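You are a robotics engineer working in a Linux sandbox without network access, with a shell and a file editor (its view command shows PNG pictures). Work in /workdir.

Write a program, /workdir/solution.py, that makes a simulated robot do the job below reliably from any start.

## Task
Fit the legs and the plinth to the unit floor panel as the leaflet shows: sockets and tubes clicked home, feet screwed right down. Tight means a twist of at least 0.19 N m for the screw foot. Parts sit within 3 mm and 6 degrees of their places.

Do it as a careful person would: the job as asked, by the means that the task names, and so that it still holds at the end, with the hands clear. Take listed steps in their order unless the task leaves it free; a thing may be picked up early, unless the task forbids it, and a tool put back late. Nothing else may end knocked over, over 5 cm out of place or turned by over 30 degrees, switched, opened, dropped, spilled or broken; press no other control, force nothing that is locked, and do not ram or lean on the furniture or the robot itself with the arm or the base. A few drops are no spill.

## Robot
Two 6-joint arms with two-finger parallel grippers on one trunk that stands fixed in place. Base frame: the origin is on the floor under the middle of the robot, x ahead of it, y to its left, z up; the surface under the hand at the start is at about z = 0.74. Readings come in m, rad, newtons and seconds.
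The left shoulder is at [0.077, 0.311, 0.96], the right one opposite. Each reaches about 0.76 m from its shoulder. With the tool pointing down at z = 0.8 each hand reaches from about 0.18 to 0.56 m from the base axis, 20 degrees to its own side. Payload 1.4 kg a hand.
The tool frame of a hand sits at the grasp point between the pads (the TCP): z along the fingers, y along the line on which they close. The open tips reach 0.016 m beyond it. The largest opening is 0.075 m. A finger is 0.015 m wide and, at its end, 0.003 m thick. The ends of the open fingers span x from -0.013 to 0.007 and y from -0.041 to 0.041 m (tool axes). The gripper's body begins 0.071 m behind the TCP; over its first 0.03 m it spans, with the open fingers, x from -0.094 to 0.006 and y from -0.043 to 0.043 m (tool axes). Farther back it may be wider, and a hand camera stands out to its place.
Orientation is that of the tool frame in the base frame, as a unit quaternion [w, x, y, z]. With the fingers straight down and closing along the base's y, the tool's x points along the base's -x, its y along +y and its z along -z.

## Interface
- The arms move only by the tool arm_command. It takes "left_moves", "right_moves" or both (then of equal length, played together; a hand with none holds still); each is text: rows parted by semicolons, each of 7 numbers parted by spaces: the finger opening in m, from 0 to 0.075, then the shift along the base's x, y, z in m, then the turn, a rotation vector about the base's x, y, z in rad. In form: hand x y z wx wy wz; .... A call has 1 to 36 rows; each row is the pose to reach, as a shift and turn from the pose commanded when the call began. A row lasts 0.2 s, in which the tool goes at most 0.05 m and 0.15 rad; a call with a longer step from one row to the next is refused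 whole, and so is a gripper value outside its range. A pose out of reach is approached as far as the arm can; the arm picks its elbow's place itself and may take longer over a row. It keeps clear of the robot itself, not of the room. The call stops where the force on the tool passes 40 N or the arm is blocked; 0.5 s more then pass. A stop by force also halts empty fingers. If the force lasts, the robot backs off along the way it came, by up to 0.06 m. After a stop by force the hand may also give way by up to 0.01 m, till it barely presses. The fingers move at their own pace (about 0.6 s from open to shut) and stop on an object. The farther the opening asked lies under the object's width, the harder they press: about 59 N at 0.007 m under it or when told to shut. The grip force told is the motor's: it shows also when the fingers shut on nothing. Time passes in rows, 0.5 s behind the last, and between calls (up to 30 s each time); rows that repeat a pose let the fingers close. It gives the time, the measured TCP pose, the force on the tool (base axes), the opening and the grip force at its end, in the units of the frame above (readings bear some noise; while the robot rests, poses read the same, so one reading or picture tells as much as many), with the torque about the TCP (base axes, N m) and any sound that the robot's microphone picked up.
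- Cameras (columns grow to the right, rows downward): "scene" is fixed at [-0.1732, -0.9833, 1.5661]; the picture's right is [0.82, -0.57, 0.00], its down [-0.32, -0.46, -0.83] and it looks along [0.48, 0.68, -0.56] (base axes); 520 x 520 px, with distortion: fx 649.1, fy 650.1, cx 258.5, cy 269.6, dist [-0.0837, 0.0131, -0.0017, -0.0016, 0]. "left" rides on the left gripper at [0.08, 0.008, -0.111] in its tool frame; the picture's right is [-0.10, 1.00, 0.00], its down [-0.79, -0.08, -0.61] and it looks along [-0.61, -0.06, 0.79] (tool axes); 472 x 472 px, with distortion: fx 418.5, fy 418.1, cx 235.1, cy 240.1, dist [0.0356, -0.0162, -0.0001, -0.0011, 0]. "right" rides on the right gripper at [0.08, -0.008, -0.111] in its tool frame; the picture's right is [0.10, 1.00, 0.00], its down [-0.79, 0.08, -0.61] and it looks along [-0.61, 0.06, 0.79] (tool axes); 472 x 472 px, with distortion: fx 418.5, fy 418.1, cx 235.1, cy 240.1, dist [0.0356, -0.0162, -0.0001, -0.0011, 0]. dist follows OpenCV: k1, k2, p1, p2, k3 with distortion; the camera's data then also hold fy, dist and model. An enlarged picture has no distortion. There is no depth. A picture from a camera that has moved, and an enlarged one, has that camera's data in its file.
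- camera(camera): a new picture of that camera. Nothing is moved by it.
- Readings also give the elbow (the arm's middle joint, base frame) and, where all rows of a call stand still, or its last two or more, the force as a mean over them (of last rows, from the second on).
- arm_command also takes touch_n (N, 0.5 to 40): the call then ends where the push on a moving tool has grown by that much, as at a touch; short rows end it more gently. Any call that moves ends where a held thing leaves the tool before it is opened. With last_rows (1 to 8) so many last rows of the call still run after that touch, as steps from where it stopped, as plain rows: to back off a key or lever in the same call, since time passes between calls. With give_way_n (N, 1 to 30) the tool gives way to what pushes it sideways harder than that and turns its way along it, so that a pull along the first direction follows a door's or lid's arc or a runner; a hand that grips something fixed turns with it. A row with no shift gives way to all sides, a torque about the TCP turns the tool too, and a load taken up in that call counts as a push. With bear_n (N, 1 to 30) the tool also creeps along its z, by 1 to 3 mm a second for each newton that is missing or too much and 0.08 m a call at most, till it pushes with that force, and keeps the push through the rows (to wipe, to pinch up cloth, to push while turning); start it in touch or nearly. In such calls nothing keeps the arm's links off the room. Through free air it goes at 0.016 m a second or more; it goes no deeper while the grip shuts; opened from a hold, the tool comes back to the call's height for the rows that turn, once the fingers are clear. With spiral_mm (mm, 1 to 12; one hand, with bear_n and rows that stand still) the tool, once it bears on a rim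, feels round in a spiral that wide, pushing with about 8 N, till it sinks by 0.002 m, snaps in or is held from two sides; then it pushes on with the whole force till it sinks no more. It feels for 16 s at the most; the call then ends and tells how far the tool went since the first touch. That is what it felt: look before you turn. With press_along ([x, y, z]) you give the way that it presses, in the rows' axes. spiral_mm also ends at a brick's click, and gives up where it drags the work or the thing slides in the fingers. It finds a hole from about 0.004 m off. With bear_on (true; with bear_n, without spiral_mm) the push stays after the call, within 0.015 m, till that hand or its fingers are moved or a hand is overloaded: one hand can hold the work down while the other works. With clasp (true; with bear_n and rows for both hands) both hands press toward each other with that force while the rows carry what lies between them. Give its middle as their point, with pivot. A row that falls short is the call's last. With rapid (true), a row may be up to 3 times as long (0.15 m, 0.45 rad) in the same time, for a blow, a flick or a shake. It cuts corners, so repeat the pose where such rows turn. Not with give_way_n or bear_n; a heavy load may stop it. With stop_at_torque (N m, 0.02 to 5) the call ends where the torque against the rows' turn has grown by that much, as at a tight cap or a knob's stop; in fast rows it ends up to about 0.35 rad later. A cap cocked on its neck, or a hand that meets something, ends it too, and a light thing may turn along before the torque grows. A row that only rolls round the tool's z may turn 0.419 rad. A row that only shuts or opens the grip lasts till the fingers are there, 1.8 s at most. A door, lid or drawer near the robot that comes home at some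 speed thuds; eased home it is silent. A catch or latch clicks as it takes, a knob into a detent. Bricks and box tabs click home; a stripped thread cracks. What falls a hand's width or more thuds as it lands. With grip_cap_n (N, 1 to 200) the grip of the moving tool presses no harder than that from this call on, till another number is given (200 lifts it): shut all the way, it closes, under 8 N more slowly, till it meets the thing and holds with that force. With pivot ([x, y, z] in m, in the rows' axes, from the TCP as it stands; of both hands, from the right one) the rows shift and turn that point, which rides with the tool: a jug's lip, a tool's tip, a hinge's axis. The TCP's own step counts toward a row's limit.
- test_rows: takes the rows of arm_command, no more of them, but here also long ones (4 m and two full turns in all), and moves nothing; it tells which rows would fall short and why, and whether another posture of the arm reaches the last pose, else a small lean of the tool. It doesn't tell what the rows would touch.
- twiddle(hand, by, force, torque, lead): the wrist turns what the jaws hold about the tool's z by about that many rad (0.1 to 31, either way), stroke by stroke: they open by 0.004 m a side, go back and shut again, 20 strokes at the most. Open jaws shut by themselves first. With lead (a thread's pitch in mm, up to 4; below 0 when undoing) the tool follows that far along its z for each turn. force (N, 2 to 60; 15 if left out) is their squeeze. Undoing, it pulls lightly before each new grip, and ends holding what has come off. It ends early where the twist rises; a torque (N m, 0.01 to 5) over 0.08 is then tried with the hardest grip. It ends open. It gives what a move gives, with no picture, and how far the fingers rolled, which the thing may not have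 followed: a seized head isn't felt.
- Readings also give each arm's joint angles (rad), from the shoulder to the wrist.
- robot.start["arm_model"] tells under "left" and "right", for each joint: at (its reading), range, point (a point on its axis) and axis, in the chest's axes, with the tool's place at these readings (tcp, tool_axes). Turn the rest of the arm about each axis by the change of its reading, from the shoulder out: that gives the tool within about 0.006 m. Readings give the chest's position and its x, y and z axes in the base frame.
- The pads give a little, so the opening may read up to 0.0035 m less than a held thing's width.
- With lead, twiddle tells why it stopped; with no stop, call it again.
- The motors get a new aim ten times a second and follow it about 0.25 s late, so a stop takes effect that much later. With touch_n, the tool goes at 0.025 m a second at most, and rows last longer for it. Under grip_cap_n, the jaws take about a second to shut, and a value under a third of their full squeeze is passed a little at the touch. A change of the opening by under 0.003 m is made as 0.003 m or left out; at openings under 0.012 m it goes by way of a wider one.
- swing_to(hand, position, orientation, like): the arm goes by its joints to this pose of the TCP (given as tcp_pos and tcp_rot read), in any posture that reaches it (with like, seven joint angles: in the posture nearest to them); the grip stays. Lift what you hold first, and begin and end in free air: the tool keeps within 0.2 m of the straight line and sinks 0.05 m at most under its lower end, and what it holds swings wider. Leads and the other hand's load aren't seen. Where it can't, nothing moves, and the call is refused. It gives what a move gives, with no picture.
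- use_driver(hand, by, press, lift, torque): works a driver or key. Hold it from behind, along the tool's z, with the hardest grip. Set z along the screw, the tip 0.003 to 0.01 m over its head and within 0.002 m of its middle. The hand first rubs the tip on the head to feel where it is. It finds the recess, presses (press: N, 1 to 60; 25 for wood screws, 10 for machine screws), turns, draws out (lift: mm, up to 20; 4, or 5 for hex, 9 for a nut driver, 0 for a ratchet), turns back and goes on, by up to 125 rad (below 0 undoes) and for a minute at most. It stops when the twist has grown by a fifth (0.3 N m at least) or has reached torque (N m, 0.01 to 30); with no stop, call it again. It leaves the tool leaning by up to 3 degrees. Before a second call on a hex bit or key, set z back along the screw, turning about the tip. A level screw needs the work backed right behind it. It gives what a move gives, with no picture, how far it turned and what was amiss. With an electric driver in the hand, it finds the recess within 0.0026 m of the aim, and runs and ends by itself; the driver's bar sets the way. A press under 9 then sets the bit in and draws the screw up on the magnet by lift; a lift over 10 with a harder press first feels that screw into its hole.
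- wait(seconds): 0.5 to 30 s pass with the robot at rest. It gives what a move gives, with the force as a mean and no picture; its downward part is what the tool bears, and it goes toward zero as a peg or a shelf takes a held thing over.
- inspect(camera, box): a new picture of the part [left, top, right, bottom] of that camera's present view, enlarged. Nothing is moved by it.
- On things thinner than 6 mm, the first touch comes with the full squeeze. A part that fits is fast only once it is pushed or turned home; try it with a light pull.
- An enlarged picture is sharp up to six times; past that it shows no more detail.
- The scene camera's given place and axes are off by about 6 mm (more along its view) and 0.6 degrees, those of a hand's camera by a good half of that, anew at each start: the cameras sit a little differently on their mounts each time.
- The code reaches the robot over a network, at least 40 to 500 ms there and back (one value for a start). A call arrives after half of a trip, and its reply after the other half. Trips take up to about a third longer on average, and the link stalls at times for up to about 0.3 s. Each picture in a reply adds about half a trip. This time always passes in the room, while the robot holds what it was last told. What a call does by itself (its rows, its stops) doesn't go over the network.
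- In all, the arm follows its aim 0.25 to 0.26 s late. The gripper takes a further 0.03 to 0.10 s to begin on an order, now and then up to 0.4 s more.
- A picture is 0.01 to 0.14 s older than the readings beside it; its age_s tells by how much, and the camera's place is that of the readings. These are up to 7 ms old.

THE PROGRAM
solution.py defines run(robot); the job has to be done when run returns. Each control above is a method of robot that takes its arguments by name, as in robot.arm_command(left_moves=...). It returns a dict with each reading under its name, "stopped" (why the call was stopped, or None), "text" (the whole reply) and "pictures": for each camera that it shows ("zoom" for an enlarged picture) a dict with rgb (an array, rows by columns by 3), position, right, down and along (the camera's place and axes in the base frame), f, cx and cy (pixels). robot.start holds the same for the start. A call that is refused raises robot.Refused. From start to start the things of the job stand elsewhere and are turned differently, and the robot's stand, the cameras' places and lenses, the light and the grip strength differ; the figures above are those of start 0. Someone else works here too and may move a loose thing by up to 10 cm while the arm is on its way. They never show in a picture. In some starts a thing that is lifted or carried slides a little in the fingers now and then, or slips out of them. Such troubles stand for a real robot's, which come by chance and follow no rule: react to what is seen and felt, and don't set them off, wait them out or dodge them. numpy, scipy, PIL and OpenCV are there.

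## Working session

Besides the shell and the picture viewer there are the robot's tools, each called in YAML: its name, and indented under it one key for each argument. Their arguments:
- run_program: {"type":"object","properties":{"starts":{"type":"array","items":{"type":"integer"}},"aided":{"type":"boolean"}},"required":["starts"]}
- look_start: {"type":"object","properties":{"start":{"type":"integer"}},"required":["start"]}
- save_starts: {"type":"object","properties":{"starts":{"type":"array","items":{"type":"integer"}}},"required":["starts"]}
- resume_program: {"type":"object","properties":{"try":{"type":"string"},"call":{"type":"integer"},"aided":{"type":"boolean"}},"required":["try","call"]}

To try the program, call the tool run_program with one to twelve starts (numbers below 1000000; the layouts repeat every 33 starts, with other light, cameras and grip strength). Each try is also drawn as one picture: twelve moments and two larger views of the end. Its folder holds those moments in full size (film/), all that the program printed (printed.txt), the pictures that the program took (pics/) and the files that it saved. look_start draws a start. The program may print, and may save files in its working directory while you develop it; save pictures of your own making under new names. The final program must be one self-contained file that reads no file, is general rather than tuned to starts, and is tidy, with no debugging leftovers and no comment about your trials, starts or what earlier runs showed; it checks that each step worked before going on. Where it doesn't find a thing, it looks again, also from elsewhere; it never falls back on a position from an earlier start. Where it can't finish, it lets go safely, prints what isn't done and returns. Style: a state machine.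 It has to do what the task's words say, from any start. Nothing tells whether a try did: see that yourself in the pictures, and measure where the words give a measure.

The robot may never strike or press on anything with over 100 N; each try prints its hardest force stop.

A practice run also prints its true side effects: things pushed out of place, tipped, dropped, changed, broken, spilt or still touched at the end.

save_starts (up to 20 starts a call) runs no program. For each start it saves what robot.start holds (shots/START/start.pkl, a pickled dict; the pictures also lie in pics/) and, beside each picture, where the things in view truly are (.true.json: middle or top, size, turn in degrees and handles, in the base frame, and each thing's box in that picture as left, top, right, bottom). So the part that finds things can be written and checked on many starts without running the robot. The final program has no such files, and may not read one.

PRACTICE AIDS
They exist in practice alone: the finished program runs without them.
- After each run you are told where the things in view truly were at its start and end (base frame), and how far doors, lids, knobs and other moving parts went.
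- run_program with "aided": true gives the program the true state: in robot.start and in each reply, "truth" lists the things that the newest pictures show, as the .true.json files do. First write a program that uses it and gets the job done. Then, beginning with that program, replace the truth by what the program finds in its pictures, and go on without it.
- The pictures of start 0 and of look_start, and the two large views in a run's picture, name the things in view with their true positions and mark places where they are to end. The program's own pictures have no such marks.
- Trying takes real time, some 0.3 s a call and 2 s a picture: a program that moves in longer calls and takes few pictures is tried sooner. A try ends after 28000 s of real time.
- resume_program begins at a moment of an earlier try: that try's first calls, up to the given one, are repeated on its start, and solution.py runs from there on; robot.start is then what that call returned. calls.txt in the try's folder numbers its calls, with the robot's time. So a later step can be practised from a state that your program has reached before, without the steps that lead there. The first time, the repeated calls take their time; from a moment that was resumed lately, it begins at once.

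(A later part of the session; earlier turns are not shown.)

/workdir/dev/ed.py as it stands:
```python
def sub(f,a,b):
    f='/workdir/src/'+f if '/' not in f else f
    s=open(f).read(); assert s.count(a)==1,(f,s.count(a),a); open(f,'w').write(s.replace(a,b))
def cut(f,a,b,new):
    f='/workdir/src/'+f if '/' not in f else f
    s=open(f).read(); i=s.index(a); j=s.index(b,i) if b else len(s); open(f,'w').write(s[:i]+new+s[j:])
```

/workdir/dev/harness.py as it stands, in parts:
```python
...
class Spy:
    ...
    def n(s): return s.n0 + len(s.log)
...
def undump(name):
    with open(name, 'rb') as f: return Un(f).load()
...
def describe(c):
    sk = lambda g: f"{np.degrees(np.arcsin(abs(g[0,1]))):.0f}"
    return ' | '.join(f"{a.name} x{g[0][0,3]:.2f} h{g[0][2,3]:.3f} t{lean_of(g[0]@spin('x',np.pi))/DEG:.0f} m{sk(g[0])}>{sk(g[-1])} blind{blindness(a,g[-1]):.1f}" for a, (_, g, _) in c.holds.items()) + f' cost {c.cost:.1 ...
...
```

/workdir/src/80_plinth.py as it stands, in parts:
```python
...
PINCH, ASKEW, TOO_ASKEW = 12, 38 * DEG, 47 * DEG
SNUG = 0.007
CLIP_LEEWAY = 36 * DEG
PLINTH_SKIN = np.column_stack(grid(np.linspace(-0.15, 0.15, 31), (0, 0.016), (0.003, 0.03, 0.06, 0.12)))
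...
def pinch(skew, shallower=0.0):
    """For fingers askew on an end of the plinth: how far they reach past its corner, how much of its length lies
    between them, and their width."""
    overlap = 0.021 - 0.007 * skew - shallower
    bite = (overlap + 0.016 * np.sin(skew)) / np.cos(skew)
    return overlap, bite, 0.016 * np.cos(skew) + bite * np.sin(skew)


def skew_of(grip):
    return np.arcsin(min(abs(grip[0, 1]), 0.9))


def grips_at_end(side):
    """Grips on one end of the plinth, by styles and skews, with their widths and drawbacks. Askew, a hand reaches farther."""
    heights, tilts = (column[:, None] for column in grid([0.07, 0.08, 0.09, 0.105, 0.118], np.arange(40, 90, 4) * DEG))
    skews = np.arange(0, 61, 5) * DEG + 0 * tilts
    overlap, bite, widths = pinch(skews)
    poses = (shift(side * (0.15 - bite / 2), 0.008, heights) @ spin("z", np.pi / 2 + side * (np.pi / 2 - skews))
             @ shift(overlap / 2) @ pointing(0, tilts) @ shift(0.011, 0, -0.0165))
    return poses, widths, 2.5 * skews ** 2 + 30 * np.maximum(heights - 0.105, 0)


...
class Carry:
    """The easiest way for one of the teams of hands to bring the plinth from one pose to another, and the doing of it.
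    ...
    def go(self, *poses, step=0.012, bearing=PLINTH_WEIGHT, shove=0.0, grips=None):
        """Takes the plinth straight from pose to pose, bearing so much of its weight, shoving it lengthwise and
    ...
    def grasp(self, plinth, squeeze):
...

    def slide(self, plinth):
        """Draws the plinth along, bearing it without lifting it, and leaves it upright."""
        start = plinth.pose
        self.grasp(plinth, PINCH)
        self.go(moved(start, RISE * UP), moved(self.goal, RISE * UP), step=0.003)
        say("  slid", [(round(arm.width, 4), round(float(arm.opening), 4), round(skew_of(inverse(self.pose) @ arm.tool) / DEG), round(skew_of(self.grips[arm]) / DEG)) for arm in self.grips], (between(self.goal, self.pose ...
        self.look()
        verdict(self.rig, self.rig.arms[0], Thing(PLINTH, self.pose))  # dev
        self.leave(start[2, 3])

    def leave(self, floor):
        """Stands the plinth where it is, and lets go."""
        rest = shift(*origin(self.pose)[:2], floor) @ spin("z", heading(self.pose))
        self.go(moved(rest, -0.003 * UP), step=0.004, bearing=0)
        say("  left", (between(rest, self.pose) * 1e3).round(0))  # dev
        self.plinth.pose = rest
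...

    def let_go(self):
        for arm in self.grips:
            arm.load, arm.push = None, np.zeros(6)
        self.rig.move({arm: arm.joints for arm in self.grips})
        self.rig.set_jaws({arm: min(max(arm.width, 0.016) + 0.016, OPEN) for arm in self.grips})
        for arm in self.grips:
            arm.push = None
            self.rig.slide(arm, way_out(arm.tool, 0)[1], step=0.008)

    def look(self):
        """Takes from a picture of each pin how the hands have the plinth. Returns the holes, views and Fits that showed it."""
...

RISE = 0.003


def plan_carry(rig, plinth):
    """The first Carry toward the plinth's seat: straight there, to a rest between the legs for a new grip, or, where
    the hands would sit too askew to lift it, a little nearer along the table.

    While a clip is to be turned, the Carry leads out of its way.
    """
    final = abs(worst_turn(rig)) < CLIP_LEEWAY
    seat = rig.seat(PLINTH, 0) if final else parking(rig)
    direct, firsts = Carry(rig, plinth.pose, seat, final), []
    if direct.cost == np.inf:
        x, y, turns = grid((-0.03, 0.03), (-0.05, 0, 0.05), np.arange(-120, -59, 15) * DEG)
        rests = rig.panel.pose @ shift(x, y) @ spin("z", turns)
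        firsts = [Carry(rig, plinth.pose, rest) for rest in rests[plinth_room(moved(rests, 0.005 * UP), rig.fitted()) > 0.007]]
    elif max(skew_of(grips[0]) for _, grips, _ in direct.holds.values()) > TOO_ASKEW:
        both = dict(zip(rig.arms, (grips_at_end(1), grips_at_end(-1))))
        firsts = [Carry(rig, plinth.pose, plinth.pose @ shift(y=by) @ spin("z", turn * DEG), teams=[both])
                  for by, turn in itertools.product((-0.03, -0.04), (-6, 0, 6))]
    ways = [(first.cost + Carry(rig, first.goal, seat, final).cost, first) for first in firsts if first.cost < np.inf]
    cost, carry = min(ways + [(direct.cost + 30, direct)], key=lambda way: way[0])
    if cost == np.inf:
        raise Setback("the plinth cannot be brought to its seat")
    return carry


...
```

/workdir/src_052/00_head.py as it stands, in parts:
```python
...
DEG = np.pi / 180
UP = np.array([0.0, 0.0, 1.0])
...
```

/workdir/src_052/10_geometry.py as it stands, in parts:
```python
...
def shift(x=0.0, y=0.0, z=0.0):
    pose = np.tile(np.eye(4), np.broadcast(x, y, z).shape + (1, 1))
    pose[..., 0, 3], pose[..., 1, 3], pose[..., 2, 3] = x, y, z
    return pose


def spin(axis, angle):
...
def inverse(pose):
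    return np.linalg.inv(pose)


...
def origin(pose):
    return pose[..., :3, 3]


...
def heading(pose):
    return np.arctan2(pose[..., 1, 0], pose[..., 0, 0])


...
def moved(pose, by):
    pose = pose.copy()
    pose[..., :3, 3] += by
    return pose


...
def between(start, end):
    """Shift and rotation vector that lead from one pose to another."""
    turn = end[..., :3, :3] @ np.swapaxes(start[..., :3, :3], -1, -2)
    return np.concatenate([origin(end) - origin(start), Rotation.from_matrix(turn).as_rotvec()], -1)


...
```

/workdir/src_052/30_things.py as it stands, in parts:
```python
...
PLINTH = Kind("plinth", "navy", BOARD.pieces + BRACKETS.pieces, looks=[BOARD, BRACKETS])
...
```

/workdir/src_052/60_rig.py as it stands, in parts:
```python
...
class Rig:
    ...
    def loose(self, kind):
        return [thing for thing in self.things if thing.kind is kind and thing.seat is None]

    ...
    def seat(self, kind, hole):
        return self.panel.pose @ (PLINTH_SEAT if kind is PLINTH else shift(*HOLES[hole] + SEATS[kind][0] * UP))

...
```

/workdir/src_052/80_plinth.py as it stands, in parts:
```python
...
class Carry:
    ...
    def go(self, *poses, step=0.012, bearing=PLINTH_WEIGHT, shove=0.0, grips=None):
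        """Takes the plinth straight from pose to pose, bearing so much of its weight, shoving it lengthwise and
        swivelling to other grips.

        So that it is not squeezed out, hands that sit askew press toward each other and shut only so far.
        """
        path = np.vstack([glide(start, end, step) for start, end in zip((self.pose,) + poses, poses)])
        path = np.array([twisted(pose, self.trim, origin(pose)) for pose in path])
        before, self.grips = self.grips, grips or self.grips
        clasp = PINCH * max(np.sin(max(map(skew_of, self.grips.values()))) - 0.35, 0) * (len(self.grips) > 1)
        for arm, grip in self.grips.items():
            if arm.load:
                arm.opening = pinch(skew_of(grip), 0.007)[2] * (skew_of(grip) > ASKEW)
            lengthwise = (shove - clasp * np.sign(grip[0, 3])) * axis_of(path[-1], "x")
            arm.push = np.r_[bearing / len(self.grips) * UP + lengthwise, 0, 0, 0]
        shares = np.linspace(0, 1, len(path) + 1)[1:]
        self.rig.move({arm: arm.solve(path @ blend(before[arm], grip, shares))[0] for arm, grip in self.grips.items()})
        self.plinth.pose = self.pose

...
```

```bash
cd /workdir; for d in runs/054*; do echo == $d; ls $d | head -3; done; cat dev/tr.sh; W=170 dev/tr.sh 054 'CARRY|slid |left \[|SETBACK|shut|carried' | head -120
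```

```text
== runs/054_start114
calls.txt
ck_0119_choose.pkl
ck_0144_choose.pkl
== runs/054_start130
calls.txt
ck_0118_choose.pkl
ck_0141_choose.pkl
== runs/054_start147
calls.txt
ck_0119_choose.pkl
ck_0142_choose.pkl
== runs/054_start163
calls.txt
ck_0118_choose.pkl
ck_0142_choose.pkl
== runs/054_start48
calls.txt
ck_0119_choose.pkl
ck_0146_choose.pkl
== runs/054_start64
calls.txt
ck_0118_choose.pkl
ck_0146_choose.pkl
== runs/054_start81
calls.txt
ck_0119_choose.pkl
ck_0143_choose.pkl
== runs/054_start97
calls.txt
ck_0118_choose.pkl
ck_0143_choose.pkl
#!/bin/bash
# tr.sh [run folder prefix] [grep pattern]: print traces
cd /workdir/runs; p=${1:-$(ls | tail -1 | cut -c1-3)}
for d in ${p}*; do echo "== $d"; grep -E "${2:-.}" $d/trace.txt | cut -c1-${W:-170}; done
== 054_start114
[119 222s] CARRY right x0.13 h0.098 t76 m55>55 blind0.5 | left x-0.14 h0.113 t72 m50>50 blind0.7 cost 14.7 z0.74 rest
[124 246s]   board left [ 0.  1. -3. 13.  7.  3.] 47 0.8000
[131 258s]   shut [(0.0495, 0.0483, array([ 1., -1.,  0., -1.,  5., -3.])), (0.0439, 0.0426, array([ -3.,  -2.,  -9.,   2.,  20., -14.]))]
[133 265s]   slid [(0.0451, 0.0427, 54, 55), (0.043, 0.0372, 49, 49)] [ -1.   4.  -4.  20.   8. -18.]
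[134 265s]   board left [-3. -0.  3.  8. 12. 31.] 111 0.6500
[137 268s]   left [-1. -1. -3.  9.  5. -2.]
[144 286s] CARRY right x0.13 h0.101 t68 m55>55 blind0.5 | left x-0.15 h0.101 t68 m20>20 blind0.3 cost 9.3 z0.74 rest
[149 314s]   board left [-1.  1. -3.  5. 14. 11.] 115 0.7000
[155 325s]   shut [(0.0495, 0.0483, array([-0.,  1., -3.,  1., 15., -3.])), (0.0232, 0.0238, array([-1., -1.,  1., -2.,  4., -7.]))]
[157 331s] SETBACK take_plinth a part slipped out of the left hand 
== 054_start130
[118 244s] CARRY right x0.14 h0.100 t72 m50>50 blind0.7 | left x-0.14 h0.086 t68 m35>35 blind0.2 cost 9.8 z0.75 rest
[123 267s]   board left [-6. -0. -0. -0. 18.  4.] 153 0.6600
[128 278s]   shut [(0.0437, 0.0426, array([ 0., -1., -1., -2.,  2., -6.])), (0.0316, 0.0312, array([ 1., -1.,  2., -6., -6.,  0.]))]
[130 284s]   slid [(0.0413, 0.0382, 49, 50), (0.03, 0.0, 34, 35)] [  3.   3.   3.  -4. -25.   5.]
[131 284s]   board left [-1. -1. -2. 19. -7. 28.] 145 0.5800
[134 288s]   left [  2.   2.  -1.  -0. -13.  -6.]
[141 306s] CARRY right x0.14 h0.111 t76 m50>50 blind0.7 | left x-0.15 h0.087 t64 m10>10 blind0.0 cost 8.4 z0.74 rest
[146 330s]   board left [-5.  6.  3.  2.  2. 19.] 170 0.8100
[155 348s]   shut [(0.0421, 0.0426, array([ -0.,  -1.,   6.,   3., -10.,   8.])), (0.0187, 0.0197, array([ 1.,  1., -0., -2., -3.,  1.]))]
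[157 354s]   slid [(0.039, 0.0375, 44, 50), (0.0203, 0.0, 13, 10)] [ 16.   9.   1.  19. -78. -56.]
[158 354s]   board left [ 5.  4. -2.  4. -9. 10.] 52 0.2800
[161 361s]   left [  2.   1.   6.  30. -98. -92.]
[168 379s] CARRY right x0.14 h0.100 t72 m45>30 blind0.3 | left x-0.15 h0.086 t68 m25>25 blind0.2 cost 8.6 z0.80 final
[173 395s]   board left [ 0.  0. -2. -1. 13.  0.] 147 0.6500
[178 406s]   shut [(0.039, 0.0381, array([-0., -3.,  0.,  7.,  2., -7.])), (0.0261, 0.026, array([ 1., -1.,  2.,  1., -5.,  2.]))]
[183 415s]   carried [0.0351, 0.0254] [-3. -3. -0.  2. -3. 11.]
[184 417s]   carried [0.0324, 0.0254] [ 0. -5.  2.  1. -9. 17.]
[185 419s]   carried [0.0296, 0.0254] [-1. -5.  1.  3. -9. 16.]
[186 420s]   carried [0.0273, 0.0257] [  1.  -6.   4.  -6. -13.  21.]
[187 420s]   board left [ -3.   1.   0. -15.   1. -23.] 189 0.7800
[190 424s]   board left [-4.  2.  2. -1. -6.  4.] 194 0.8000
== 054_start147
[119 212s] CARRY right x0.14 h0.097 t80 m50>50 blind0.7 | left x-0.14 h0.113 t72 m50>50 blind0.7 cost 14.4 z0.74 rest
[124 236s]   board left [ 3.  2. -3. 15.  9.  4.] 44 0.7900
[129 246s]   shut [(0.0432, 0.0426, array([-1.,  1., -5.,  5., 11., -4.])), (0.0435, 0.0426, array([ 1.,  1.,  1., -1., -1.,  1.]))]
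[131 253s]   slid [(0.0408, 0.0345, 52, 50), (0.0411, 0.0343, 46, 50)] [ -0.  -5.  -2. -13.  -5.  15.]
[132 253s]   board left [ 6.  2.  0. 18.  9. 37.] 84 0.6000
[135 255s]   left [ 1. -0. -1. -6. -3. -0.]
[142 273s] CARRY right x0.13 h0.100 t72 m55>55 blind0.7 | left x-0.15 h0.087 t64 m20>20 blind0.2 cost 9.6 z0.74 rest
[147 301s]   board left [-1. -0. -3.  4. 17.  5.] 122 0.6000
[154 313s]   shut [(0.0498, 0.0483, array([ -0.,   0.,  -1.,   1.,   2., -12.])), (0.0231, 0.0238, array([ -3.,  -3.,   1.,   2.,   9., -13.]))]
[156 319s]   slid [(0.0462, 0.0389, 53, 56), (0.0234, 0.0, 21, 19)] [  7.   1.   1. -17. -33. -20.]
[157 319s]   board left [-3.  1.  2.  8. -6.  4.] 161 0.6800
[160 322s]   left [-0. -2.  1. 28. -3.  5.]
[167 340s] CARRY right x0.14 h0.100 t72 m35>35 blind0.3 | left x-0.15 h0.101 t68 m25>25 blind0.3 cost 6.7 z0.80 final
[172 356s]   board left [-4.  1. -4.  7. 13.  8.] 98 0.6800
[179 368s]   shut [(0.0312, 0.0312, array([-2., -0., -3., 11.,  8.,  6.])), (0.0258, 0.026, array([ 0.,  1., -3.,  7.,  0.,  4.]))]
[184 375s]   carried [0.0306, 0.0258] [-0.  0. -0. -5. -0. -3.]
[185 377s]   carried [0.0303, 0.0258] [ 1. -2. -0. -4. -5. -6.]
[186 378s]   carried [0.0303, 0.0258] [ 0.  1.  0.  2.  0. -3.]
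[187 380s]   carried [0.0303, 0.0258] [-2.  1. -2. -1.  6. -2.]
[188 382s]   carried [0.0303, 0.0258] [-1.  1. -2.  1.  4. -3.]
[189 382s]   board left [ -7.   1.  -2. -16.  23.   2.] 184 0.7900
[195 389s]   board left [  0.  -2.   0. -12.  -1.   5.] 186 0.7800
== 054_start163
[118 218s] CARRY right x0.14 h0.100 t72 m50>50 blind0.7 | left x-0.14 h0.086 t68 m40>40 blind0.2 cost 10.3 z0.75 rest
[123 240s]   board left [-4. -0. -1.  3. 13.  5.] 151 0.7000
[129 252s]   shut [(0.0442, 0.0426, array([  2.,   1.,   8.,   1., -14.,   6.])), (0.0348, 0.0344, array([-0.,  2., -2., -1.,  6.,  5.]))]
[131 258s]   slid [(0.0431, 0.0341, 49, 50), (0.0343, 0.0287, 37, 40)] [  5.  -1.   4. -38. -40.  25.]
[132 258s]   board left [  0.   4.  -2.  22. -14.  47.] 162 0.6500
[135 262s]   left [  3.   2.   2.  -4. -24.   2.]
[142 280s] CARRY right x0.13 h0.100 t72 m55>55 blind0.7 | left x-0.15 h0.086 t68 m5>5 blind0.0 cost 8.5 z0.74 rest
[147 303s]   board left [-10.   7.   3. -10.  -0. -10.] 133 0.6900
[154 316s]   shut [(0.0488, 0.0483, array([  2.,   3.,  14.,   7., -17.,   9.])), (0.0168, 0.0178, array([ 0.,  0.,  1.,  1.,  2., -3.]))]
[156 321s]   slid [(0.0458, 0.0378, 50, 55), (0.0182, 0.0, 8, 5)] [ 14.  10.  11.  12. -73. -46.]
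[157 321s]   board left [ 11.   9.  -9.  18. -86.  51.] 132 0.7200
[160 327s]   left [ -6.  -1.   0. -20. -52. -94.]
[167 346s] CARRY right x0.13 h0.117 t60 m60>60 blind0.8 | left x-0.15 h0.086 t68 m5>5 blind0.0 cost 10.8 z0.74 rest
[172 370s]   board left [ -5.  -2.   1. -12.  18. -14.] 160 0.8000
[178 381s]   shut [(0.0571, 0.0557, array([  0.,   1.,  17.,   6., -18.,   5.])), (0.017, 0.0178, array([ 1., -1.,  2., -4., -4.,  1.]))]
[180 388s]   slid [(0.0432, 0.0432, 60, 60), (0.0178, 0.0, 6, 5)] [ 17.   1.   9. -20. -73.  -9.]
[181 388s]   board left [  6.   6.  -3.  37. -62.  10.] 138 0.8800
[184 392s]   left [  5.   2.   5.   6. -80. -29.]
[191 409s] CARRY right x0.13 h0.100 t72 m55>55 blind0.7 | left x-0.15 h0.069 t60 m5>5 blind0.0 cost 9.3 z0.74 rest
[196 434s]   board left [-1. -3.  0. -6.  3. -5.] 189 0.8800
[200 443s]   shut [(0.0497, 0.0483, array([ 1.,  1., -1., -6., -3., -2.])), (0.0175, 0.0178, array([  3.,  -0.,   2.,  -4., -14.,   3.]))]
[202 449s]   slid [(0.0394, 0.0384, 54, 55), (0.0175, 0.0, 5, 5)] [  21.    3.   17.  -32. -105.   -8.]
[203 449s]   board left [  4.  -0.  -3.  28. -44.  -9.] 108 0.8400
[206 453s]   left [ -4.  -0.   6.   7. -59. -92.]
[214 480s] CARRY right x0.13 h0.100 t72 m55>25 blind0.5 | left x-0.15 h0.086 t68 m25>25 blind0.2 cost 10.0 z0.80 final
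[219 503s]   board left [ 1.  2. -3.  2. 13.  7.] 147 0.7700
[224 513s]   shut [(0.0499, 0.0483, array([-0.,  3., -0.,  1., -1.,  6.])), (0.025, 0.026, array([-0., -0.,  0., -1.,  1.,  1.]))]
[229 522s]   carried [0.0394, 0.0244] [-0. -5. -2. -7. -2. 10.]
[230 523s]   carried [0.0337, 0.0242] [  1.  -4.  -0.  -6. -10.   7.]
[231 525s]   carried [0.0298, 0.0245] [-1. -7. -2. -2.  4. 14.]
[232 526s]   carried [0.0262, 0.0246] [  3.  -4.   0.  -3. -17.  18.]
[233 528s]   carried [0.023, 0.025] [-0. -7. -4.  2. -3. 17.]
[234 528s]   board left [ -2.   5.   1. -42.  -1. -19.] 199 0.8300
[238 532s]   board left [-6.  2.  0.  3. -2. -5.] 192 0.8100
== 054_start48
[119 257s] CARRY right x0.13 h0.098 t76 m55>55 blind0.5 | left x-0.13 h0.113 t72 m55>55 blind0.7 cost 15.3 z0.74 rest
[124 281s]   board left [  4.  -1.  -1.  12.   6. -12.] 51 0.9100
[133 299s]   shut [(0.0496, 0.0483, array([ -3.,  -1., -13.,  -9.,  14.,  -9.])), (0.0496, 0.0483, array([-4.,  2., -8.,  6., 18., -1.]))]
[135 305s]   slid [(0.0428, 0.0431, 55, 56), (0.0434, 0.0425, 56, 55)] [  0.  -0.  -5.  -6.  10. -17.]
[136 305s]   board left [ 1.  3.  6. 21. 20. -7.] 107 0.6600
[139 309s]   left [-1.  0. -1. -5. -1. -3.]
[146 328s] CARRY right x0.14 h0.100 t72 m50>50 blind0.5 | left x-0.15 h0.101 t68 m25>25 blind0.3 cost 9.2 z0.74 rest
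[151 356s]   board left [-1. -0. -3.  3. 14. -1.] 139 0.8100
[157 368s]   shut [(0.0437, 0.0426, array([  0.,  -0.,  -2.,  -0.,  11., -10.])), (0.026, 0.026, array([  0.,  -0.,   7., -11., -13.,  -9.]))]
[159 375s]   slid [(0.0389, 0.0384, 51, 51), (0.026, 0.0, 23, 24)] [ 19.  -2.   3.  -9. -12.  56.]
[160 375s]   board left [-3.  4. -3. 14. 17. -3.] 148 0.6600
[163 379s]   left [-1. -1. -2. -6.  2.  2.]
[170 399s] CARRY right x0.14 h0.100 t72 m40>30 blind0.3 | left x-0.15 h0.101 t68 m25>25 blind0.3 cost 7.8 z0.80 final
[175 416s]   board left [-5.  1. -3.  5.  8.  8.] 116 0.7700
[181 429s]   shut [(0.0358, 0.0344, array([  2.,   1.,   2.,  -4., -10.,  -4.])), (0.0252, 0.026, array([-0.,  3., -2.,  4.,  7., -4.]))]
[186 438s]   carried [0.0333, 0.0255] [ 0. -0.  2.  2. -4. -6.]
[187 440s]   carried [0.0319, 0.0252] [  2.  -0.   4.  -3. -20.  -6.]
[188 442s]   carried [0.0314, 0.0252] [  2.  -2.   3.  -1. -10.  -3.]
[189 444s]   carried [0.0305, 0.0249] [  2.  -1.   4.  -4. -11.   1.]
[190 446s]   carried [0.0294, 0.0249] [  2.  -2.   3.  -5. -13.   1.]
[191 448s]   carried [0.0286, 0.0244] [  3.  -3.   4.  -7. -23.   8.]
[192 448s]   board left [-4.  1. -2. -7. 12. 19.] 167 0.7200
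[196 454s]   board left [-2.  5. -1. -1.  0.  8.] 171 0.7300
== 054_start64
[118 244s] CARRY right x0.14 h0.111 t76 m45>45 blind0.7 | left x-0.14 h0.086 t68 m35>35 blind0.2 cost 10.1 z0.75 rest
[123 267s]   board left [-4. -1.  1.  3. 13.  6.] 180 0.7500
[130 281s]   shut [(0.0385, 0.0381, array([-9., -0., -4.,  1., 15.,  1.])), (0.0326, 0.0312, array([  1.,   0.,   3.,  -5., -12.,  -7.]))]
[132 288s]   slid [(0.0355, 0.0341, 40, 45), (0.0322, 0.0, 36, 35)] [ -4.  17.   5. 213.  53. -54.]
```

```bash
cd /workdir; cat dev/lib.py; cat dev/ed.py; cat > /tmp/t1.py <<'E'
exec(open('/workdir/dev/lib.py').read())
def say(*a): pass
old=grips_at_end
def grips_at_end(side):
    p,w,d=old(side); sk=np.arange(0,61,5)*DEG
    return p,w,d+30*np.maximum(sk-40*DEG,0)
for d in sys.argv[1:]:
    for c in sorted(glob.glob(f'/workdir/runs/{d}/ck_*choose*')):
        job=undump(c)[0]; rig=job.rig; P=rig.loose(PLINTH)[0].pose; seat=rig.seat(PLINTH,0)
        dr=Carry(rig,P,seat,True)
        print(c[14:],origin(P).round(3),round(heading(P)/DEG),describe(dr) if dr.cost<np.inf else None)
        if c.endswith(('0118_choose.pkl','0119_choose.pkl')):
          both = dict(zip(rig.arms, (grips_at_end(1), grips_at_end(-1))))
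          for x in (-0.02,0,0.02):
           for by in (-0.04,):
            for turn in (-6,0,6):
                g=P@shift(x,by)@spin('z',turn*DEG)
                f=Carry(rig,P,g,teams=[both]); n=Carry(rig,g,seat,True)
                print('    ',x,by,turn,describe(f)[:-12] if f.cost<np.inf else None,'=>',describe(n)[:-12] if n.cost<np.inf else None)
E
python3 /tmp/t1.py 054_start130 054_start163 054_start114 | sed 's/blind...//g'
```

```text
import glob
for _f in sorted(glob.glob('/workdir/src/*.py'))+['/workdir/dev/harness.py']: exec(compile(open(_f).read(),_f,'exec'))
def overlay(view,things,scale=1.0,colour=(0,255,0),hand=False,im=None):
    if im is None: im=cv2.resize(view.rgb[:,:,::-1],None,fx=scale,fy=scale,interpolation=cv2.INTER_CUBIC).copy()
    for t in things:
        if t.kind.tone is None or (t.middle-origin(view.pose))@axis_of(view.pose,'z')<.03: continue
        X,n,_=view.outline(t.kind,t.pose)
        if len(X):
            for u in (view.project(place(t.pose,X))+.5)*scale-.5:
                if np.abs(u).max()<5000: cv2.circle(im,tuple(np.round(u*4).astype(int).tolist()),3,colour,-1,cv2.LINE_AA,2)
    if hand:
        for c in cv2.findContours(view.hidden(margin=0),cv2.RETR_LIST,cv2.CHAIN_APPROX_SIMPLE)[0]: cv2.polylines(im,[((c+.5)*scale).astype(np.int32)],True,(0,0,255),1)
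    return im
def sheet(ims,cols=4,out='/tmp/a.png'):
    h,w=ims[0].shape[:2]; ims=[cv2.resize(i,(w,h),interpolation=cv2.INTER_AREA) for i in ims]; ims+=[np.zeros_like(ims[0])]*(-len(ims)%cols)
    cv2.imwrite(out,np.vstack([np.hstack(ims[i:i+cols]) for i in range(0,len(ims),cols)]))
def sub(f,a,b):
    f='/workdir/src/'+f if '/' not in f else f
    s=open(f).read(); assert s.count(a)==1,(f,s.count(a),a); open(f,'w').write(s.replace(a,b))
def cut(f,a,b,new):
    f='/workdir/src/'+f if '/' not in f else f
    s=open(f).read(); i=s.index(a); j=s.index(b,i) if b else len(s); open(f,'w').write(s[:i]+new+s[j:])
054_start130/ck_0118_choose.pkl [ 0.75  -0.059  0.747] -85 right x0.14 h0.110 t80 m45>30  | left x-0.14 h0.111 t76 m30>30  cost 14.7 z0.80 final
     -0.02 -0.04 -6 None => right x0.14 h0.117 t60 m35>35  | left x-0.14 h0.076 t68 m30>30  cost 8.6
     -0.02 -0.04 0 None => right x0.14 h0.100 t72 m35>35  | left x-0.15 h0.085 t72 m20>20  cost 7.7
     -0.02 -0.04 6 right x0.14 h0.110 t80 m45>45  | left x-0.14 h0.086 t68 m35>35  cost 14. => right x0.14 h0.110 t80 m40>30  | left x-0.15 h0.086 t68 m25>25  cost 9.4
     0 -0.04 -6 None => right x0.15 h0.111 t76 m25>25  | left x-0.14 h0.100 t72 m30>30  cost 7.6
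     0 -0.04 0 None => right x0.14 h0.111 t76 m35>35  | left x-0.15 h0.086 t68 m25>25  cost 7.8
     0 -0.04 6 right x0.14 h0.111 t76 m45>45  | left x-0.14 h0.086 t68 m35>35  cost 15. => right x0.14 h0.100 t72 m45>30  | left x-0.15 h0.086 t68 m25>25  cost 10.7
     0.02 -0.04 -6 None => right x0.14 h0.086 t68 m30>30  | left x-0.14 h0.100 t72 m30>30  cost 6.3
     0.02 -0.04 0 right x0.14 h0.111 t76 m45>45  | left x-0.14 h0.086 t68 m35>35  cost 13. => right x0.14 h0.086 t68 m40>25  | left x-0.15 h0.086 t68 m25>25  cost 7.4
     0.02 -0.04 6 right x0.14 h0.111 t76 m45>45  | left x-0.14 h0.086 t68 m35>35  cost 15. => right x0.14 h0.111 t76 m45>30  | left x-0.15 h0.086 t68 m25>25  cost 12.2
054_start130/ck_0141_choose.pkl [ 0.716 -0.062  0.745] -76 right x0.14 h0.111 t76 m50>30  | left x-0.15 h0.086 t68 m25>25  cost 15.5 z0.80 final
054_start130/ck_0168_choose.pkl [ 0.697 -0.05   0.745] -77 right x0.14 h0.110 t80 m40>30  | left x-0.15 h0.086 t68 m25>25  cost 10.5 z0.80 final
054_start163/ck_0118_choose.pkl [ 0.75  -0.059  0.746] -85 right x0.14 h0.110 t80 m45>30  | left x-0.14 h0.100 t72 m35>35  cost 14.6 z0.80 final
     -0.02 -0.04 -6 None => right x0.14 h0.117 t60 m35>35  | left x-0.14 h0.076 t68 m30>30  cost 8.6
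     -0.02 -0.04 0 None => right x0.14 h0.110 t80 m30>30  | left x-0.15 h0.085 t72 m20>20  cost 7.7
     -0.02 -0.04 6 right x0.14 h0.110 t80 m45>45  | left x-0.14 h0.086 t68 m40>40  cost 14. => right x0.14 h0.110 t80 m40>30  | left x-0.15 h0.086 t68 m25>25  cost 9.3
     0 -0.04 -6 None => right x0.15 h0.111 t76 m25>25  | left x-0.14 h0.100 t72 m30>30  cost 7.2
     0 -0.04 0 None => right x0.14 h0.111 t76 m35>35  | left x-0.15 h0.086 t68 m25>25  cost 7.8
     0 -0.04 6 right x0.14 h0.100 t72 m50>50  | left x-0.14 h0.086 t68 m40>40  cost 18. => right x0.14 h0.111 t76 m45>30  | left x-0.15 h0.086 t68 m25>25  cost 12.2
     0.02 -0.04 -6 None => right x0.14 h0.086 t68 m30>30  | left x-0.14 h0.101 t68 m35>35  cost 7.2
     0.02 -0.04 0 None => right x0.14 h0.086 t68 m40>25  | left x-0.15 h0.086 t68 m25>25  cost 7.3
     0.02 -0.04 6 right x0.14 h0.100 t72 m50>50  | left x-0.14 h0.086 t68 m40>40  cost 19. => right x0.14 h0.111 t76 m45>30  | left x-0.15 h0.086 t68 m25>25  cost 12.2
054_start163/ck_0142_choose.pkl [ 0.718 -0.065  0.745] -75 right x0.14 h0.110 t80 m50>30  | left x-0.15 h0.086 t68 m25>25  cost 16.8 z0.80 final
054_start163/ck_0167_choose.pkl [ 0.7   -0.047  0.744] -74 right x0.14 h0.110 t80 m45>30  | left x-0.15 h0.086 t68 m25>25  cost 13.4 z0.80 final
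054_start163/ck_0191_choose.pkl [ 0.694 -0.044  0.745] -69 right x0.13 h0.098 t76 m55>25  | left x-0.15 h0.086 t68 m25>25  cost 18.6 z0.80 final
054_start163/ck_0214_choose.pkl [ 0.69  -0.05   0.745] -69 right x0.14 h0.110 t80 m50>30  | left x-0.15 h0.086 t68 m25>25  cost 15.8 z0.80 final
054_start114/ck_0119_choose.pkl [ 0.768 -0.093  0.739] -86 right x0.14 h0.109 t84 m50>30  | left x-0.13 h0.100 t72 m55>25  cost 29.5 z0.80 final
     -0.02 -0.04 -6 right x0.13 h0.100 t72 m55>55  | left x-0.14 h0.113 t72 m50>50  cost 29. => right x0.14 h0.085 t72 m30>30  | left x-0.14 h0.100 t72 m40>25  cost 8.9
     -0.02 -0.04 0 right x0.13 h0.100 t72 m55>55  | left x-0.14 h0.113 t72 m50>50  cost 29. => right x0.14 h0.085 t72 m40>20  | left x-0.14 h0.101 t68 m30>30  cost 8.2
     -0.02 -0.04 6 right x0.14 h0.109 t84 m50>50  | left x-0.14 h0.113 t72 m50>50  cost 29. => right x0.14 h0.110 t80 m45>30  | left x-0.15 h0.100 t72 m15>15  cost 12.1
     0 -0.04 -6 right x0.13 h0.100 t72 m55>55  | left x-0.14 h0.113 t72 m50>50  cost 30. => right x0.14 h0.098 t76 m30>30  | left x-0.14 h0.113 t72 m45>20  cost 13.2
     0 -0.04 0 right x0.14 h0.110 t80 m50>50  | left x-0.14 h0.113 t72 m50>50  cost 27. => right x0.14 h0.098 t76 m40>30  | left x-0.14 h0.113 t72 m30>30  cost 10.0
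     0 -0.04 6 right x0.14 h0.109 t84 m50>50  | left x-0.14 h0.113 t72 m50>50  cost 29. => right x0.14 h0.109 t84 m45>30  | left x-0.15 h0.101 t68 m20>20  cost 12.7
     0.02 -0.04 -6 right x0.13 h0.100 t72 m55>55  | left x-0.14 h0.113 t72 m50>50  cost 32. => right x0.14 h0.086 t68 m35>25  | left x-0.14 h0.113 t72 m45>20  cost 14.2
     0.02 -0.04 0 right x0.14 h0.110 t80 m50>50  | left x-0.14 h0.113 t72 m50>50  cost 27. => right x0.14 h0.098 t76 m40>30  | left x-0.14 h0.101 t68 m40>30  cost 10.9
     0.02 -0.04 6 right x0.14 h0.097 t80 m50>50  | left x-0.14 h0.113 t72 m50>50  cost 31. => right x0.14 h0.098 t76 m50>30  | left x-0.15 h0.101 t68 m25>25  cost 14.8
054_start114/ck_0144_choose.pkl [ 0.729 -0.096  0.74 ] -80 right x0.14 h0.098 t76 m50>30  | left x-0.15 h0.101 t68 m20>20  cost 14.4 z0.80 final
```

```bash
cd /workdir; for s in 64 97 81; do echo == $s; grep -E 'CARRY|slid |  left \[|SETBACK|GRIPS' runs/054_start$s/trace.txt | sed 's/blind...//g' | cut -c1-170; done; echo; sed -n '/\[144 /,$p' runs/054_start114/trace.txt | cut -c1-200
```

```text
== 64
[118 244s] CARRY right x0.14 h0.111 t76 m45>45  | left x-0.14 h0.086 t68 m35>35  cost 10.1 z0.75 rest
[132 288s]   slid [(0.0355, 0.0341, 40, 45), (0.0322, 0.0, 36, 35)] [ -4.  17.   5. 213.  53. -54.]
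[136 293s]   left [  5.  -1.  19. 158. -29.  18.]
[146 320s] CARRY right x0.15 h0.108 t48 m20>20  | left x-0.13 h0.100 t72 m55>55  cost 8.6 z0.75 rest
[160 368s]   slid [(0.022, 0.0, 22, 20), (0.0443, 0.0432, 52, 56)] [ 13.  -2.   8.   3. -64.  49.]
[164 373s]   left [  1.  -3.   2. -16. -56.  -3.]
[171 392s] CARRY right x0.15 h0.118 t56 m30>30  | left x-0.14 h0.085 t72 m30>30  cost 7.1 z0.80 final
[202 448s] GRIPS [(0.025, array([0.148, 0.003, 0.119]), 31), (0.0274, array([-0.142,  0.003,  0.084]), 27)]
== 97
[118 211s] CARRY right x0.14 h0.100 t72 m50>50  | left x-0.14 h0.100 t72 m35>35  cost 10.3 z0.74 rest
[132 252s]   slid [(0.0385, 0.0344, 51, 50), (0.0297, 0.0, 32, 34)] [  3.  -3.   0. -32. -20.  11.]
[136 256s]   left [  3.   0.  -1.   7. -13. -12.]
[143 273s] CARRY right x0.14 h0.100 t72 m50>50  | left x-0.15 h0.087 t64 m10>10  cost 7.8 z0.74 rest
[159 316s]   slid [(0.0337, 0.0342, 49, 50), (0.0187, 0.0, 11, 10)] [ 14.   5.   9.  23. -61. -23.]
[163 321s]   left [ -5.  -7.   3. -24. -53. -90.]
[170 337s] CARRY right x0.14 h0.100 t72 m45>30  | left x-0.15 h0.077 t64 m25>25  cost 8.7 z0.80 final
[204 386s] GRIPS [(0.0253, array([0.151, 0.003, 0.116]), 28), (0.0216, array([-0.148,  0.003,  0.08 ]), 16)]
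== 81
[119 216s] CARRY right x0.14 h0.097 t80 m50>50  | left x-0.14 h0.113 t72 m50>50  cost 14.1 z0.74 rest
[132 256s]   slid [(0.0411, 0.0344, 50, 50), (0.04, 0.0341, 50, 50)] [ -2.   2.  -4.  23.  14. -13.]
[136 259s]   left [-1. -0. -3. 10.  4.  4.]
[143 276s] CARRY right x0.13 h0.087 t64 m55>55  | left x-0.15 h0.087 t64 m20>20  cost 8.8 z0.74 rest
[156 321s]   slid [(0.0433, 0.0379, 51, 55), (0.0241, 0.0, 22, 20)] [  6.   4.   2. -12. -29. -27.]
[160 324s]   left [-3. -1.  0. 26. -4. 18.]
[167 342s] CARRY right x0.14 h0.098 t76 m30>30  | left x-0.15 h0.101 t68 m25>25  cost 6.3 z0.80 final
[194 386s] GRIPS [(0.0274, array([0.144, 0.003, 0.097]), 30), (0.0255, array([-0.143,  0.005,  0.107]), 24)]

[144 286s]   relocate plinth [  2.  -5.   1.   0. -10.  -3.] 177 0.8600
[144 286s] CARRY right x0.13 h0.101 t68 m55>55 blind0.5 | left x-0.15 h0.101 t68 m20>20 blind0.3 cost 9.3 z0.74 rest
[147 308s]   board right [-2.  5. -2. -4. 10. 18.] 69 0.7700
[149 314s]   board left [-1.  1. -3.  5. 14. 11.] 115 0.7000
[155 325s]   shut [(0.0495, 0.0483, array([-0.,  1., -3.,  1., 15., -3.])), (0.0232, 0.0238, array([-1., -1.,  1., -2.,  4., -7.]))]
[156 326s]   clasped [(0.0501, array([-0.,  2., -5.,  3., 14., -1.])), (0.023, array([ -2.,  -3.,   1.,  -3.,   2., -13.]))]
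[157 331s]   ! arm_command stopped in row 14 (left hand): the held thing left the tool; the commanded pose is now the measured one | stopped in row 14 (left hand): the held thing left the tool; the co
[157 331s] SETBACK take_plinth a part slipped out of the left hand 
[159 336s]   settle [ -6.8  13.2  20.7 102.4 -32.5  15.9] [0.0423, 0.0]
[160 338s]   settle [  0.2   0.8   9.9 -13.6 -23.4  18.6] [0.0423, 0.0]
[161 339s]   settle [  7.3   1.6  11.3   9.4 -32.7  -9.4] [0.0423, 0.0]
[163 343s]   settle [ 14.1  -3.1  20.3 -38.1 -58.9  65.6] [0.0423, 0.0]
[164 344s]   settle [  1.7  -4.1  22.3 -20.7 -38.1  55.4] [0.0423, 0.0]
[165 346s]   settle [  -4.7  -10.7   13.1 -114.7  -26.9  116.7] [0.0423, 0.0]
[177 376s]   find_panel 2 [-0.5 -1.   0.   0.   0.   0.1] [np.float64(0.97), np.float64(0.9)]
[177 376s] RESULT survey
[177 376s] cpu 47.1189
```

```bash
cd /workdir; sed -n 265,300p src/80_plinth.py
```

```text
    def know(self, pose):
        self.plinth.pose = pose
        self.grips = {arm: inverse(pose) @ arm.tool for arm in self.holds}

    def go(self, *poses, step=0.012, bearing=PLINTH_WEIGHT, shove=0.0, grips=None):
        """Takes the plinth straight from pose to pose, bearing so much of its weight, shoving it lengthwise and
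        swivelling to other grips.

        So that it is not squeezed out, hands that sit askew press toward each other and shut only so far.
        """
        path = np.vstack([glide(start, end, step) for start, end in zip((self.pose,) + poses, poses)])
        path = np.array([twisted(pose, self.trim, origin(pose)) for pose in path])
        before, self.grips = self.grips, grips or self.grips
        clasp = PINCH * max(np.sin(max(map(skew_of, self.grips.values()))) - 0.35, 0) * (len(self.grips) > 1)
        for arm, grip in self.grips.items():
            if arm.load:
                arm.opening = pinch(skew_of(grip), SNUG)[2] * (skew_of(grip) > ASKEW)
            lengthwise = (shove - clasp * np.sign(grip[0, 3])) * axis_of(path[-1], "x")
            arm.push = np.r_[bearing / len(self.grips) * UP + lengthwise, 0, 0, 0]
        shares = np.linspace(0, 1, len(path) + 1)[1:]
        self.rig.move({arm: arm.solve(path @ blend(before[arm], grip, shares))[0] for arm, grip in self.grips.items()})
        self.plinth.pose = self.pose

    def settle(self, pose, within=0.0012):
        """Takes the plinth to the pose and nudges it until it is there."""
        self.go(pose, step=0.006)
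        for _ in range(3):
            say("  settle", (between(pose, self.pose) * 1e3).round(1), [round(arm.width, 4) for arm in self.grips])  # dev
            if norm(place(pose, PINS) - place(self.pose, PINS)).max() < within:
                break
            self.trim = np.clip(self.trim + 0.7 * between(self.pose, pose), *np.outer((-1, 1), [0.03] * 3 + [0.1] * 3))
            self.go(pose)

    def grasp(self, plinth, squeeze):
        rig, self.plinth, tools = self.rig, plinth, {}
        for arm in rig.arms:
```

```bash
cd /workdir; cat > /tmp/e.py <<'E'
exec(open('/workdir/dev/ed.py').read())
f='80_plinth.py'
sub(f,'SNUG = 0.007\n','')
sub(f,'pinch(skew_of(grip), SNUG)','pinch(skew_of(grip), 0.007)')
sub(f,'RISE = 0.003\n\n\n','')
sub(f,'return poses, widths, 2.5 * skews ** 2 + 30 * np.maximum(heights - 0.105, 0)','return poses, widths, 2.5 * skews ** 2 + 25 * np.maximum(skews - 40 * DEG, 0) + 30 * np.maximum(heights - 0.105, 0)')
cut(f,'    def slide(self, plinth):','    def let_go(self):','''    def slide(self, plinth):
        """Draws the plinth along, bearing it without lifting it, and leaves it upright wherever it has got to."""
        start = plinth.pose
        self.grasp(plinth, PINCH)
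        try:
            self.go(moved(start, 0.003 * UP), moved(self.goal, 0.003 * UP), step=0.003)
            say("  slid", [(round(arm.width, 4), round(float(arm.opening), 4), round(skew_of(inverse(self.pose) @ arm.tool) / DEG), round(skew_of(self.grips[arm]) / DEG)) for arm in self.grips], (between(self.goal, self.pose) * 1e3).round(0))  # dev
            self.look()
        finally:
            rest = shift(*origin(self.pose)[:2], start[2, 3]) @ spin("z", heading(self.pose))
            self.go(moved(rest, -0.003 * UP), step=0.004, bearing=0)
            plinth.pose = rest
            self.let_go()

''')
sub(f,'''        firsts = [Carry(rig, plinth.pose, plinth.pose @ shift(y=by) @ spin("z", turn * DEG), teams=[both])
                  for by, turn in itertools.product((-0.03, -0.04), (-6, 0, 6))]
    ways = [(first.cost + Carry(rig, first.goal, seat, final).cost, first) for first in firsts if first.cost < np.inf]
    cost, carry = min(ways + [(direct.cost + 30, direct)], key=lambda way: way[0])''','''        firsts = [Carry(rig, plinth.pose, plinth.pose @ shift(aside, -0.04) @ spin("z", turn * DEG), teams=[both])
                  for aside, turn in itertools.product((-0.02, 0, 0.02), (-3, 0, 3))]
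    ways = [(first.cost / 4 + Carry(rig, first.goal, seat, final).cost, first) for first in firsts if first.cost < np.inf]
    cost, carry = min(ways + [(direct.cost, direct)], key=lambda way: way[0])''')
E
python3 /tmp/e.py
cat > /tmp/t1.py <<'E'
exec(open('/workdir/dev/lib.py').read())
def say(*a): pass
for d in sys.argv[1:]:
    for c in sorted(glob.glob(f'/workdir/runs/{d}/ck_*choose*'))[:2]:
        job=undump(c)[0]; rig=job.rig; P=rig.loose(PLINTH)[0]; seat=rig.seat(PLINTH,0)
        dr=Carry(rig,P.pose,seat,True); k=plan_carry(rig,P)
        print(c[14:],origin(P.pose).round(3),round(heading(P.pose)/DEG),describe(dr) if dr.cost<np.inf else None)
        if not k.final: print('     ->',(between(P.pose,k.goal)*1e3).round(0)[[0,1,5]],describe(k),'\n     then',describe(Carry(rig,k.goal,seat,True)))
E
python3 /tmp/t1.py 054_start130 054_start163 054_start64 054_start97 054_start114 054_start48 054_start81 | sed 's/blind...//g'
```

```text
054_start130/ck_0118_choose.pkl [ 0.75  -0.059  0.747] -85 right x0.14 h0.110 t80 m45>30  | left x-0.14 h0.111 t76 m30>30  cost 14.2 z0.80 final
054_start130/ck_0141_choose.pkl [ 0.716 -0.062  0.745] -76 right x0.14 h0.111 t76 m50>30  | left x-0.15 h0.086 t68 m25>25  cost 14.7 z0.80 final
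     -> [-34. -29.   0.] right x0.14 h0.111 t76 m50>50  | left x-0.15 h0.087 t64 m10>10  cost 13.7 z0.74 rest 
     then right x0.14 h0.086 t68 m45>25  | left x-0.15 h0.086 t68 m25>25  cost 10.2 z0.80 final
054_start163/ck_0118_choose.pkl [ 0.75  -0.059  0.746] -85 right x0.14 h0.110 t80 m45>30  | left x-0.14 h0.100 t72 m35>35  cost 14.2 z0.80 final
054_start163/ck_0142_choose.pkl [ 0.718 -0.065  0.745] -75 right x0.14 h0.110 t80 m50>30  | left x-0.15 h0.086 t68 m25>25  cost 15.9 z0.80 final
054_start64/ck_0118_choose.pkl [ 0.749 -0.059  0.746] -85 right x0.14 h0.110 t80 m45>30  | left x-0.14 h0.100 t72 m35>35  cost 13.7 z0.80 final
054_start64/ck_0146_choose.pkl [ 0.714 -0.018  0.748] -105 right x0.15 h0.118 t56 m30>30  | left x-0.14 h0.110 t80 m50>20  cost 16.7 z0.80 final
     -> [-39.  11.  52.] right x0.15 h0.108 t48 m20>20  | left x-0.14 h0.110 t80 m50>50  cost 14.3 z0.75 rest 
     then right x0.15 h0.118 t56 m30>30  | left x-0.14 h0.098 t76 m35>35  cost 8.4 z0.80 final
054_start97/ck_0118_choose.pkl [ 0.751 -0.059  0.745] -85 right x0.14 h0.110 t80 m45>30  | left x-0.14 h0.111 t76 m30>30  cost 14.7 z0.80 final
054_start97/ck_0143_choose.pkl [ 0.715 -0.057  0.745] -77 right x0.14 h0.111 t76 m50>30  | left x-0.15 h0.086 t68 m25>25  cost 14.7 z0.80 final
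054_start114/ck_0119_choose.pkl [ 0.768 -0.093  0.739] -86 right x0.14 h0.109 t84 m50>30  | left x-0.13 h0.100 t72 m55>25  cost 27.3 z0.80 final
     -> [-41.  17.   0.] right x0.13 h0.100 t72 m55>55  | left x-0.14 h0.113 t72 m50>50  cost 27.4 z0.74 rest 
     then right x0.14 h0.085 t72 m40>20  | left x-0.14 h0.101 t68 m30>30  cost 8.2 z0.80 final
054_start114/ck_0144_choose.pkl [ 0.729 -0.096  0.74 ] -80 right x0.14 h0.098 t76 m50>30  | left x-0.15 h0.101 t68 m20>20  cost 13.5 z0.80 final
     -> [-43.  12. -52.] right x0.14 h0.111 t76 m50>50  | left x-0.15 h0.101 t68 m20>20  cost 14.6 z0.74 rest 
     then right x0.14 h0.100 t72 m35>35  | left x-0.15 h0.069 t60 m15>15  cost 5.9 z0.80 final
054_start48/ck_0119_choose.pkl [ 0.769 -0.093  0.738] -86 right x0.14 h0.109 t84 m50>30  | left x-0.14 h0.111 t76 m50>20  cost 27.0 z0.80 final
     -> [-41.  17.   0.] right x0.13 h0.111 t76 m55>55  | left x-0.14 h0.111 t76 m50>50  cost 29.4 z0.74 rest 
     then right x0.14 h0.085 t72 m40>30  | left x-0.15 h0.098 t76 m25>25  cost 8.0 z0.80 final
054_start48/ck_0146_choose.pkl [ 0.732 -0.096  0.739] -82 right x0.14 h0.110 t80 m45>30  | left x-0.15 h0.086 t68 m25>25  cost 12.3 z0.80 final
054_start81/ck_0119_choose.pkl [ 0.767 -0.092  0.74 ] -87 right x0.14 h0.110 t80 m50>30  | left x-0.13 h0.100 t72 m55>25  cost 27.0 z0.80 final
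     -> [-41.  18.   0.] right x0.14 h0.111 t76 m50>50  | left x-0.14 h0.113 t72 m50>50  cost 25.7 z0.74 rest 
     then right x0.14 h0.085 t72 m40>25  | left x-0.15 h0.098 t76 m25>25  cost 8.0 z0.80 final
054_start81/ck_0143_choose.pkl [ 0.724 -0.097  0.74 ] -80 right x0.14 h0.110 t80 m45>30  | left x-0.15 h0.101 t68 m20>20  cost 11.8 z0.80 final
```

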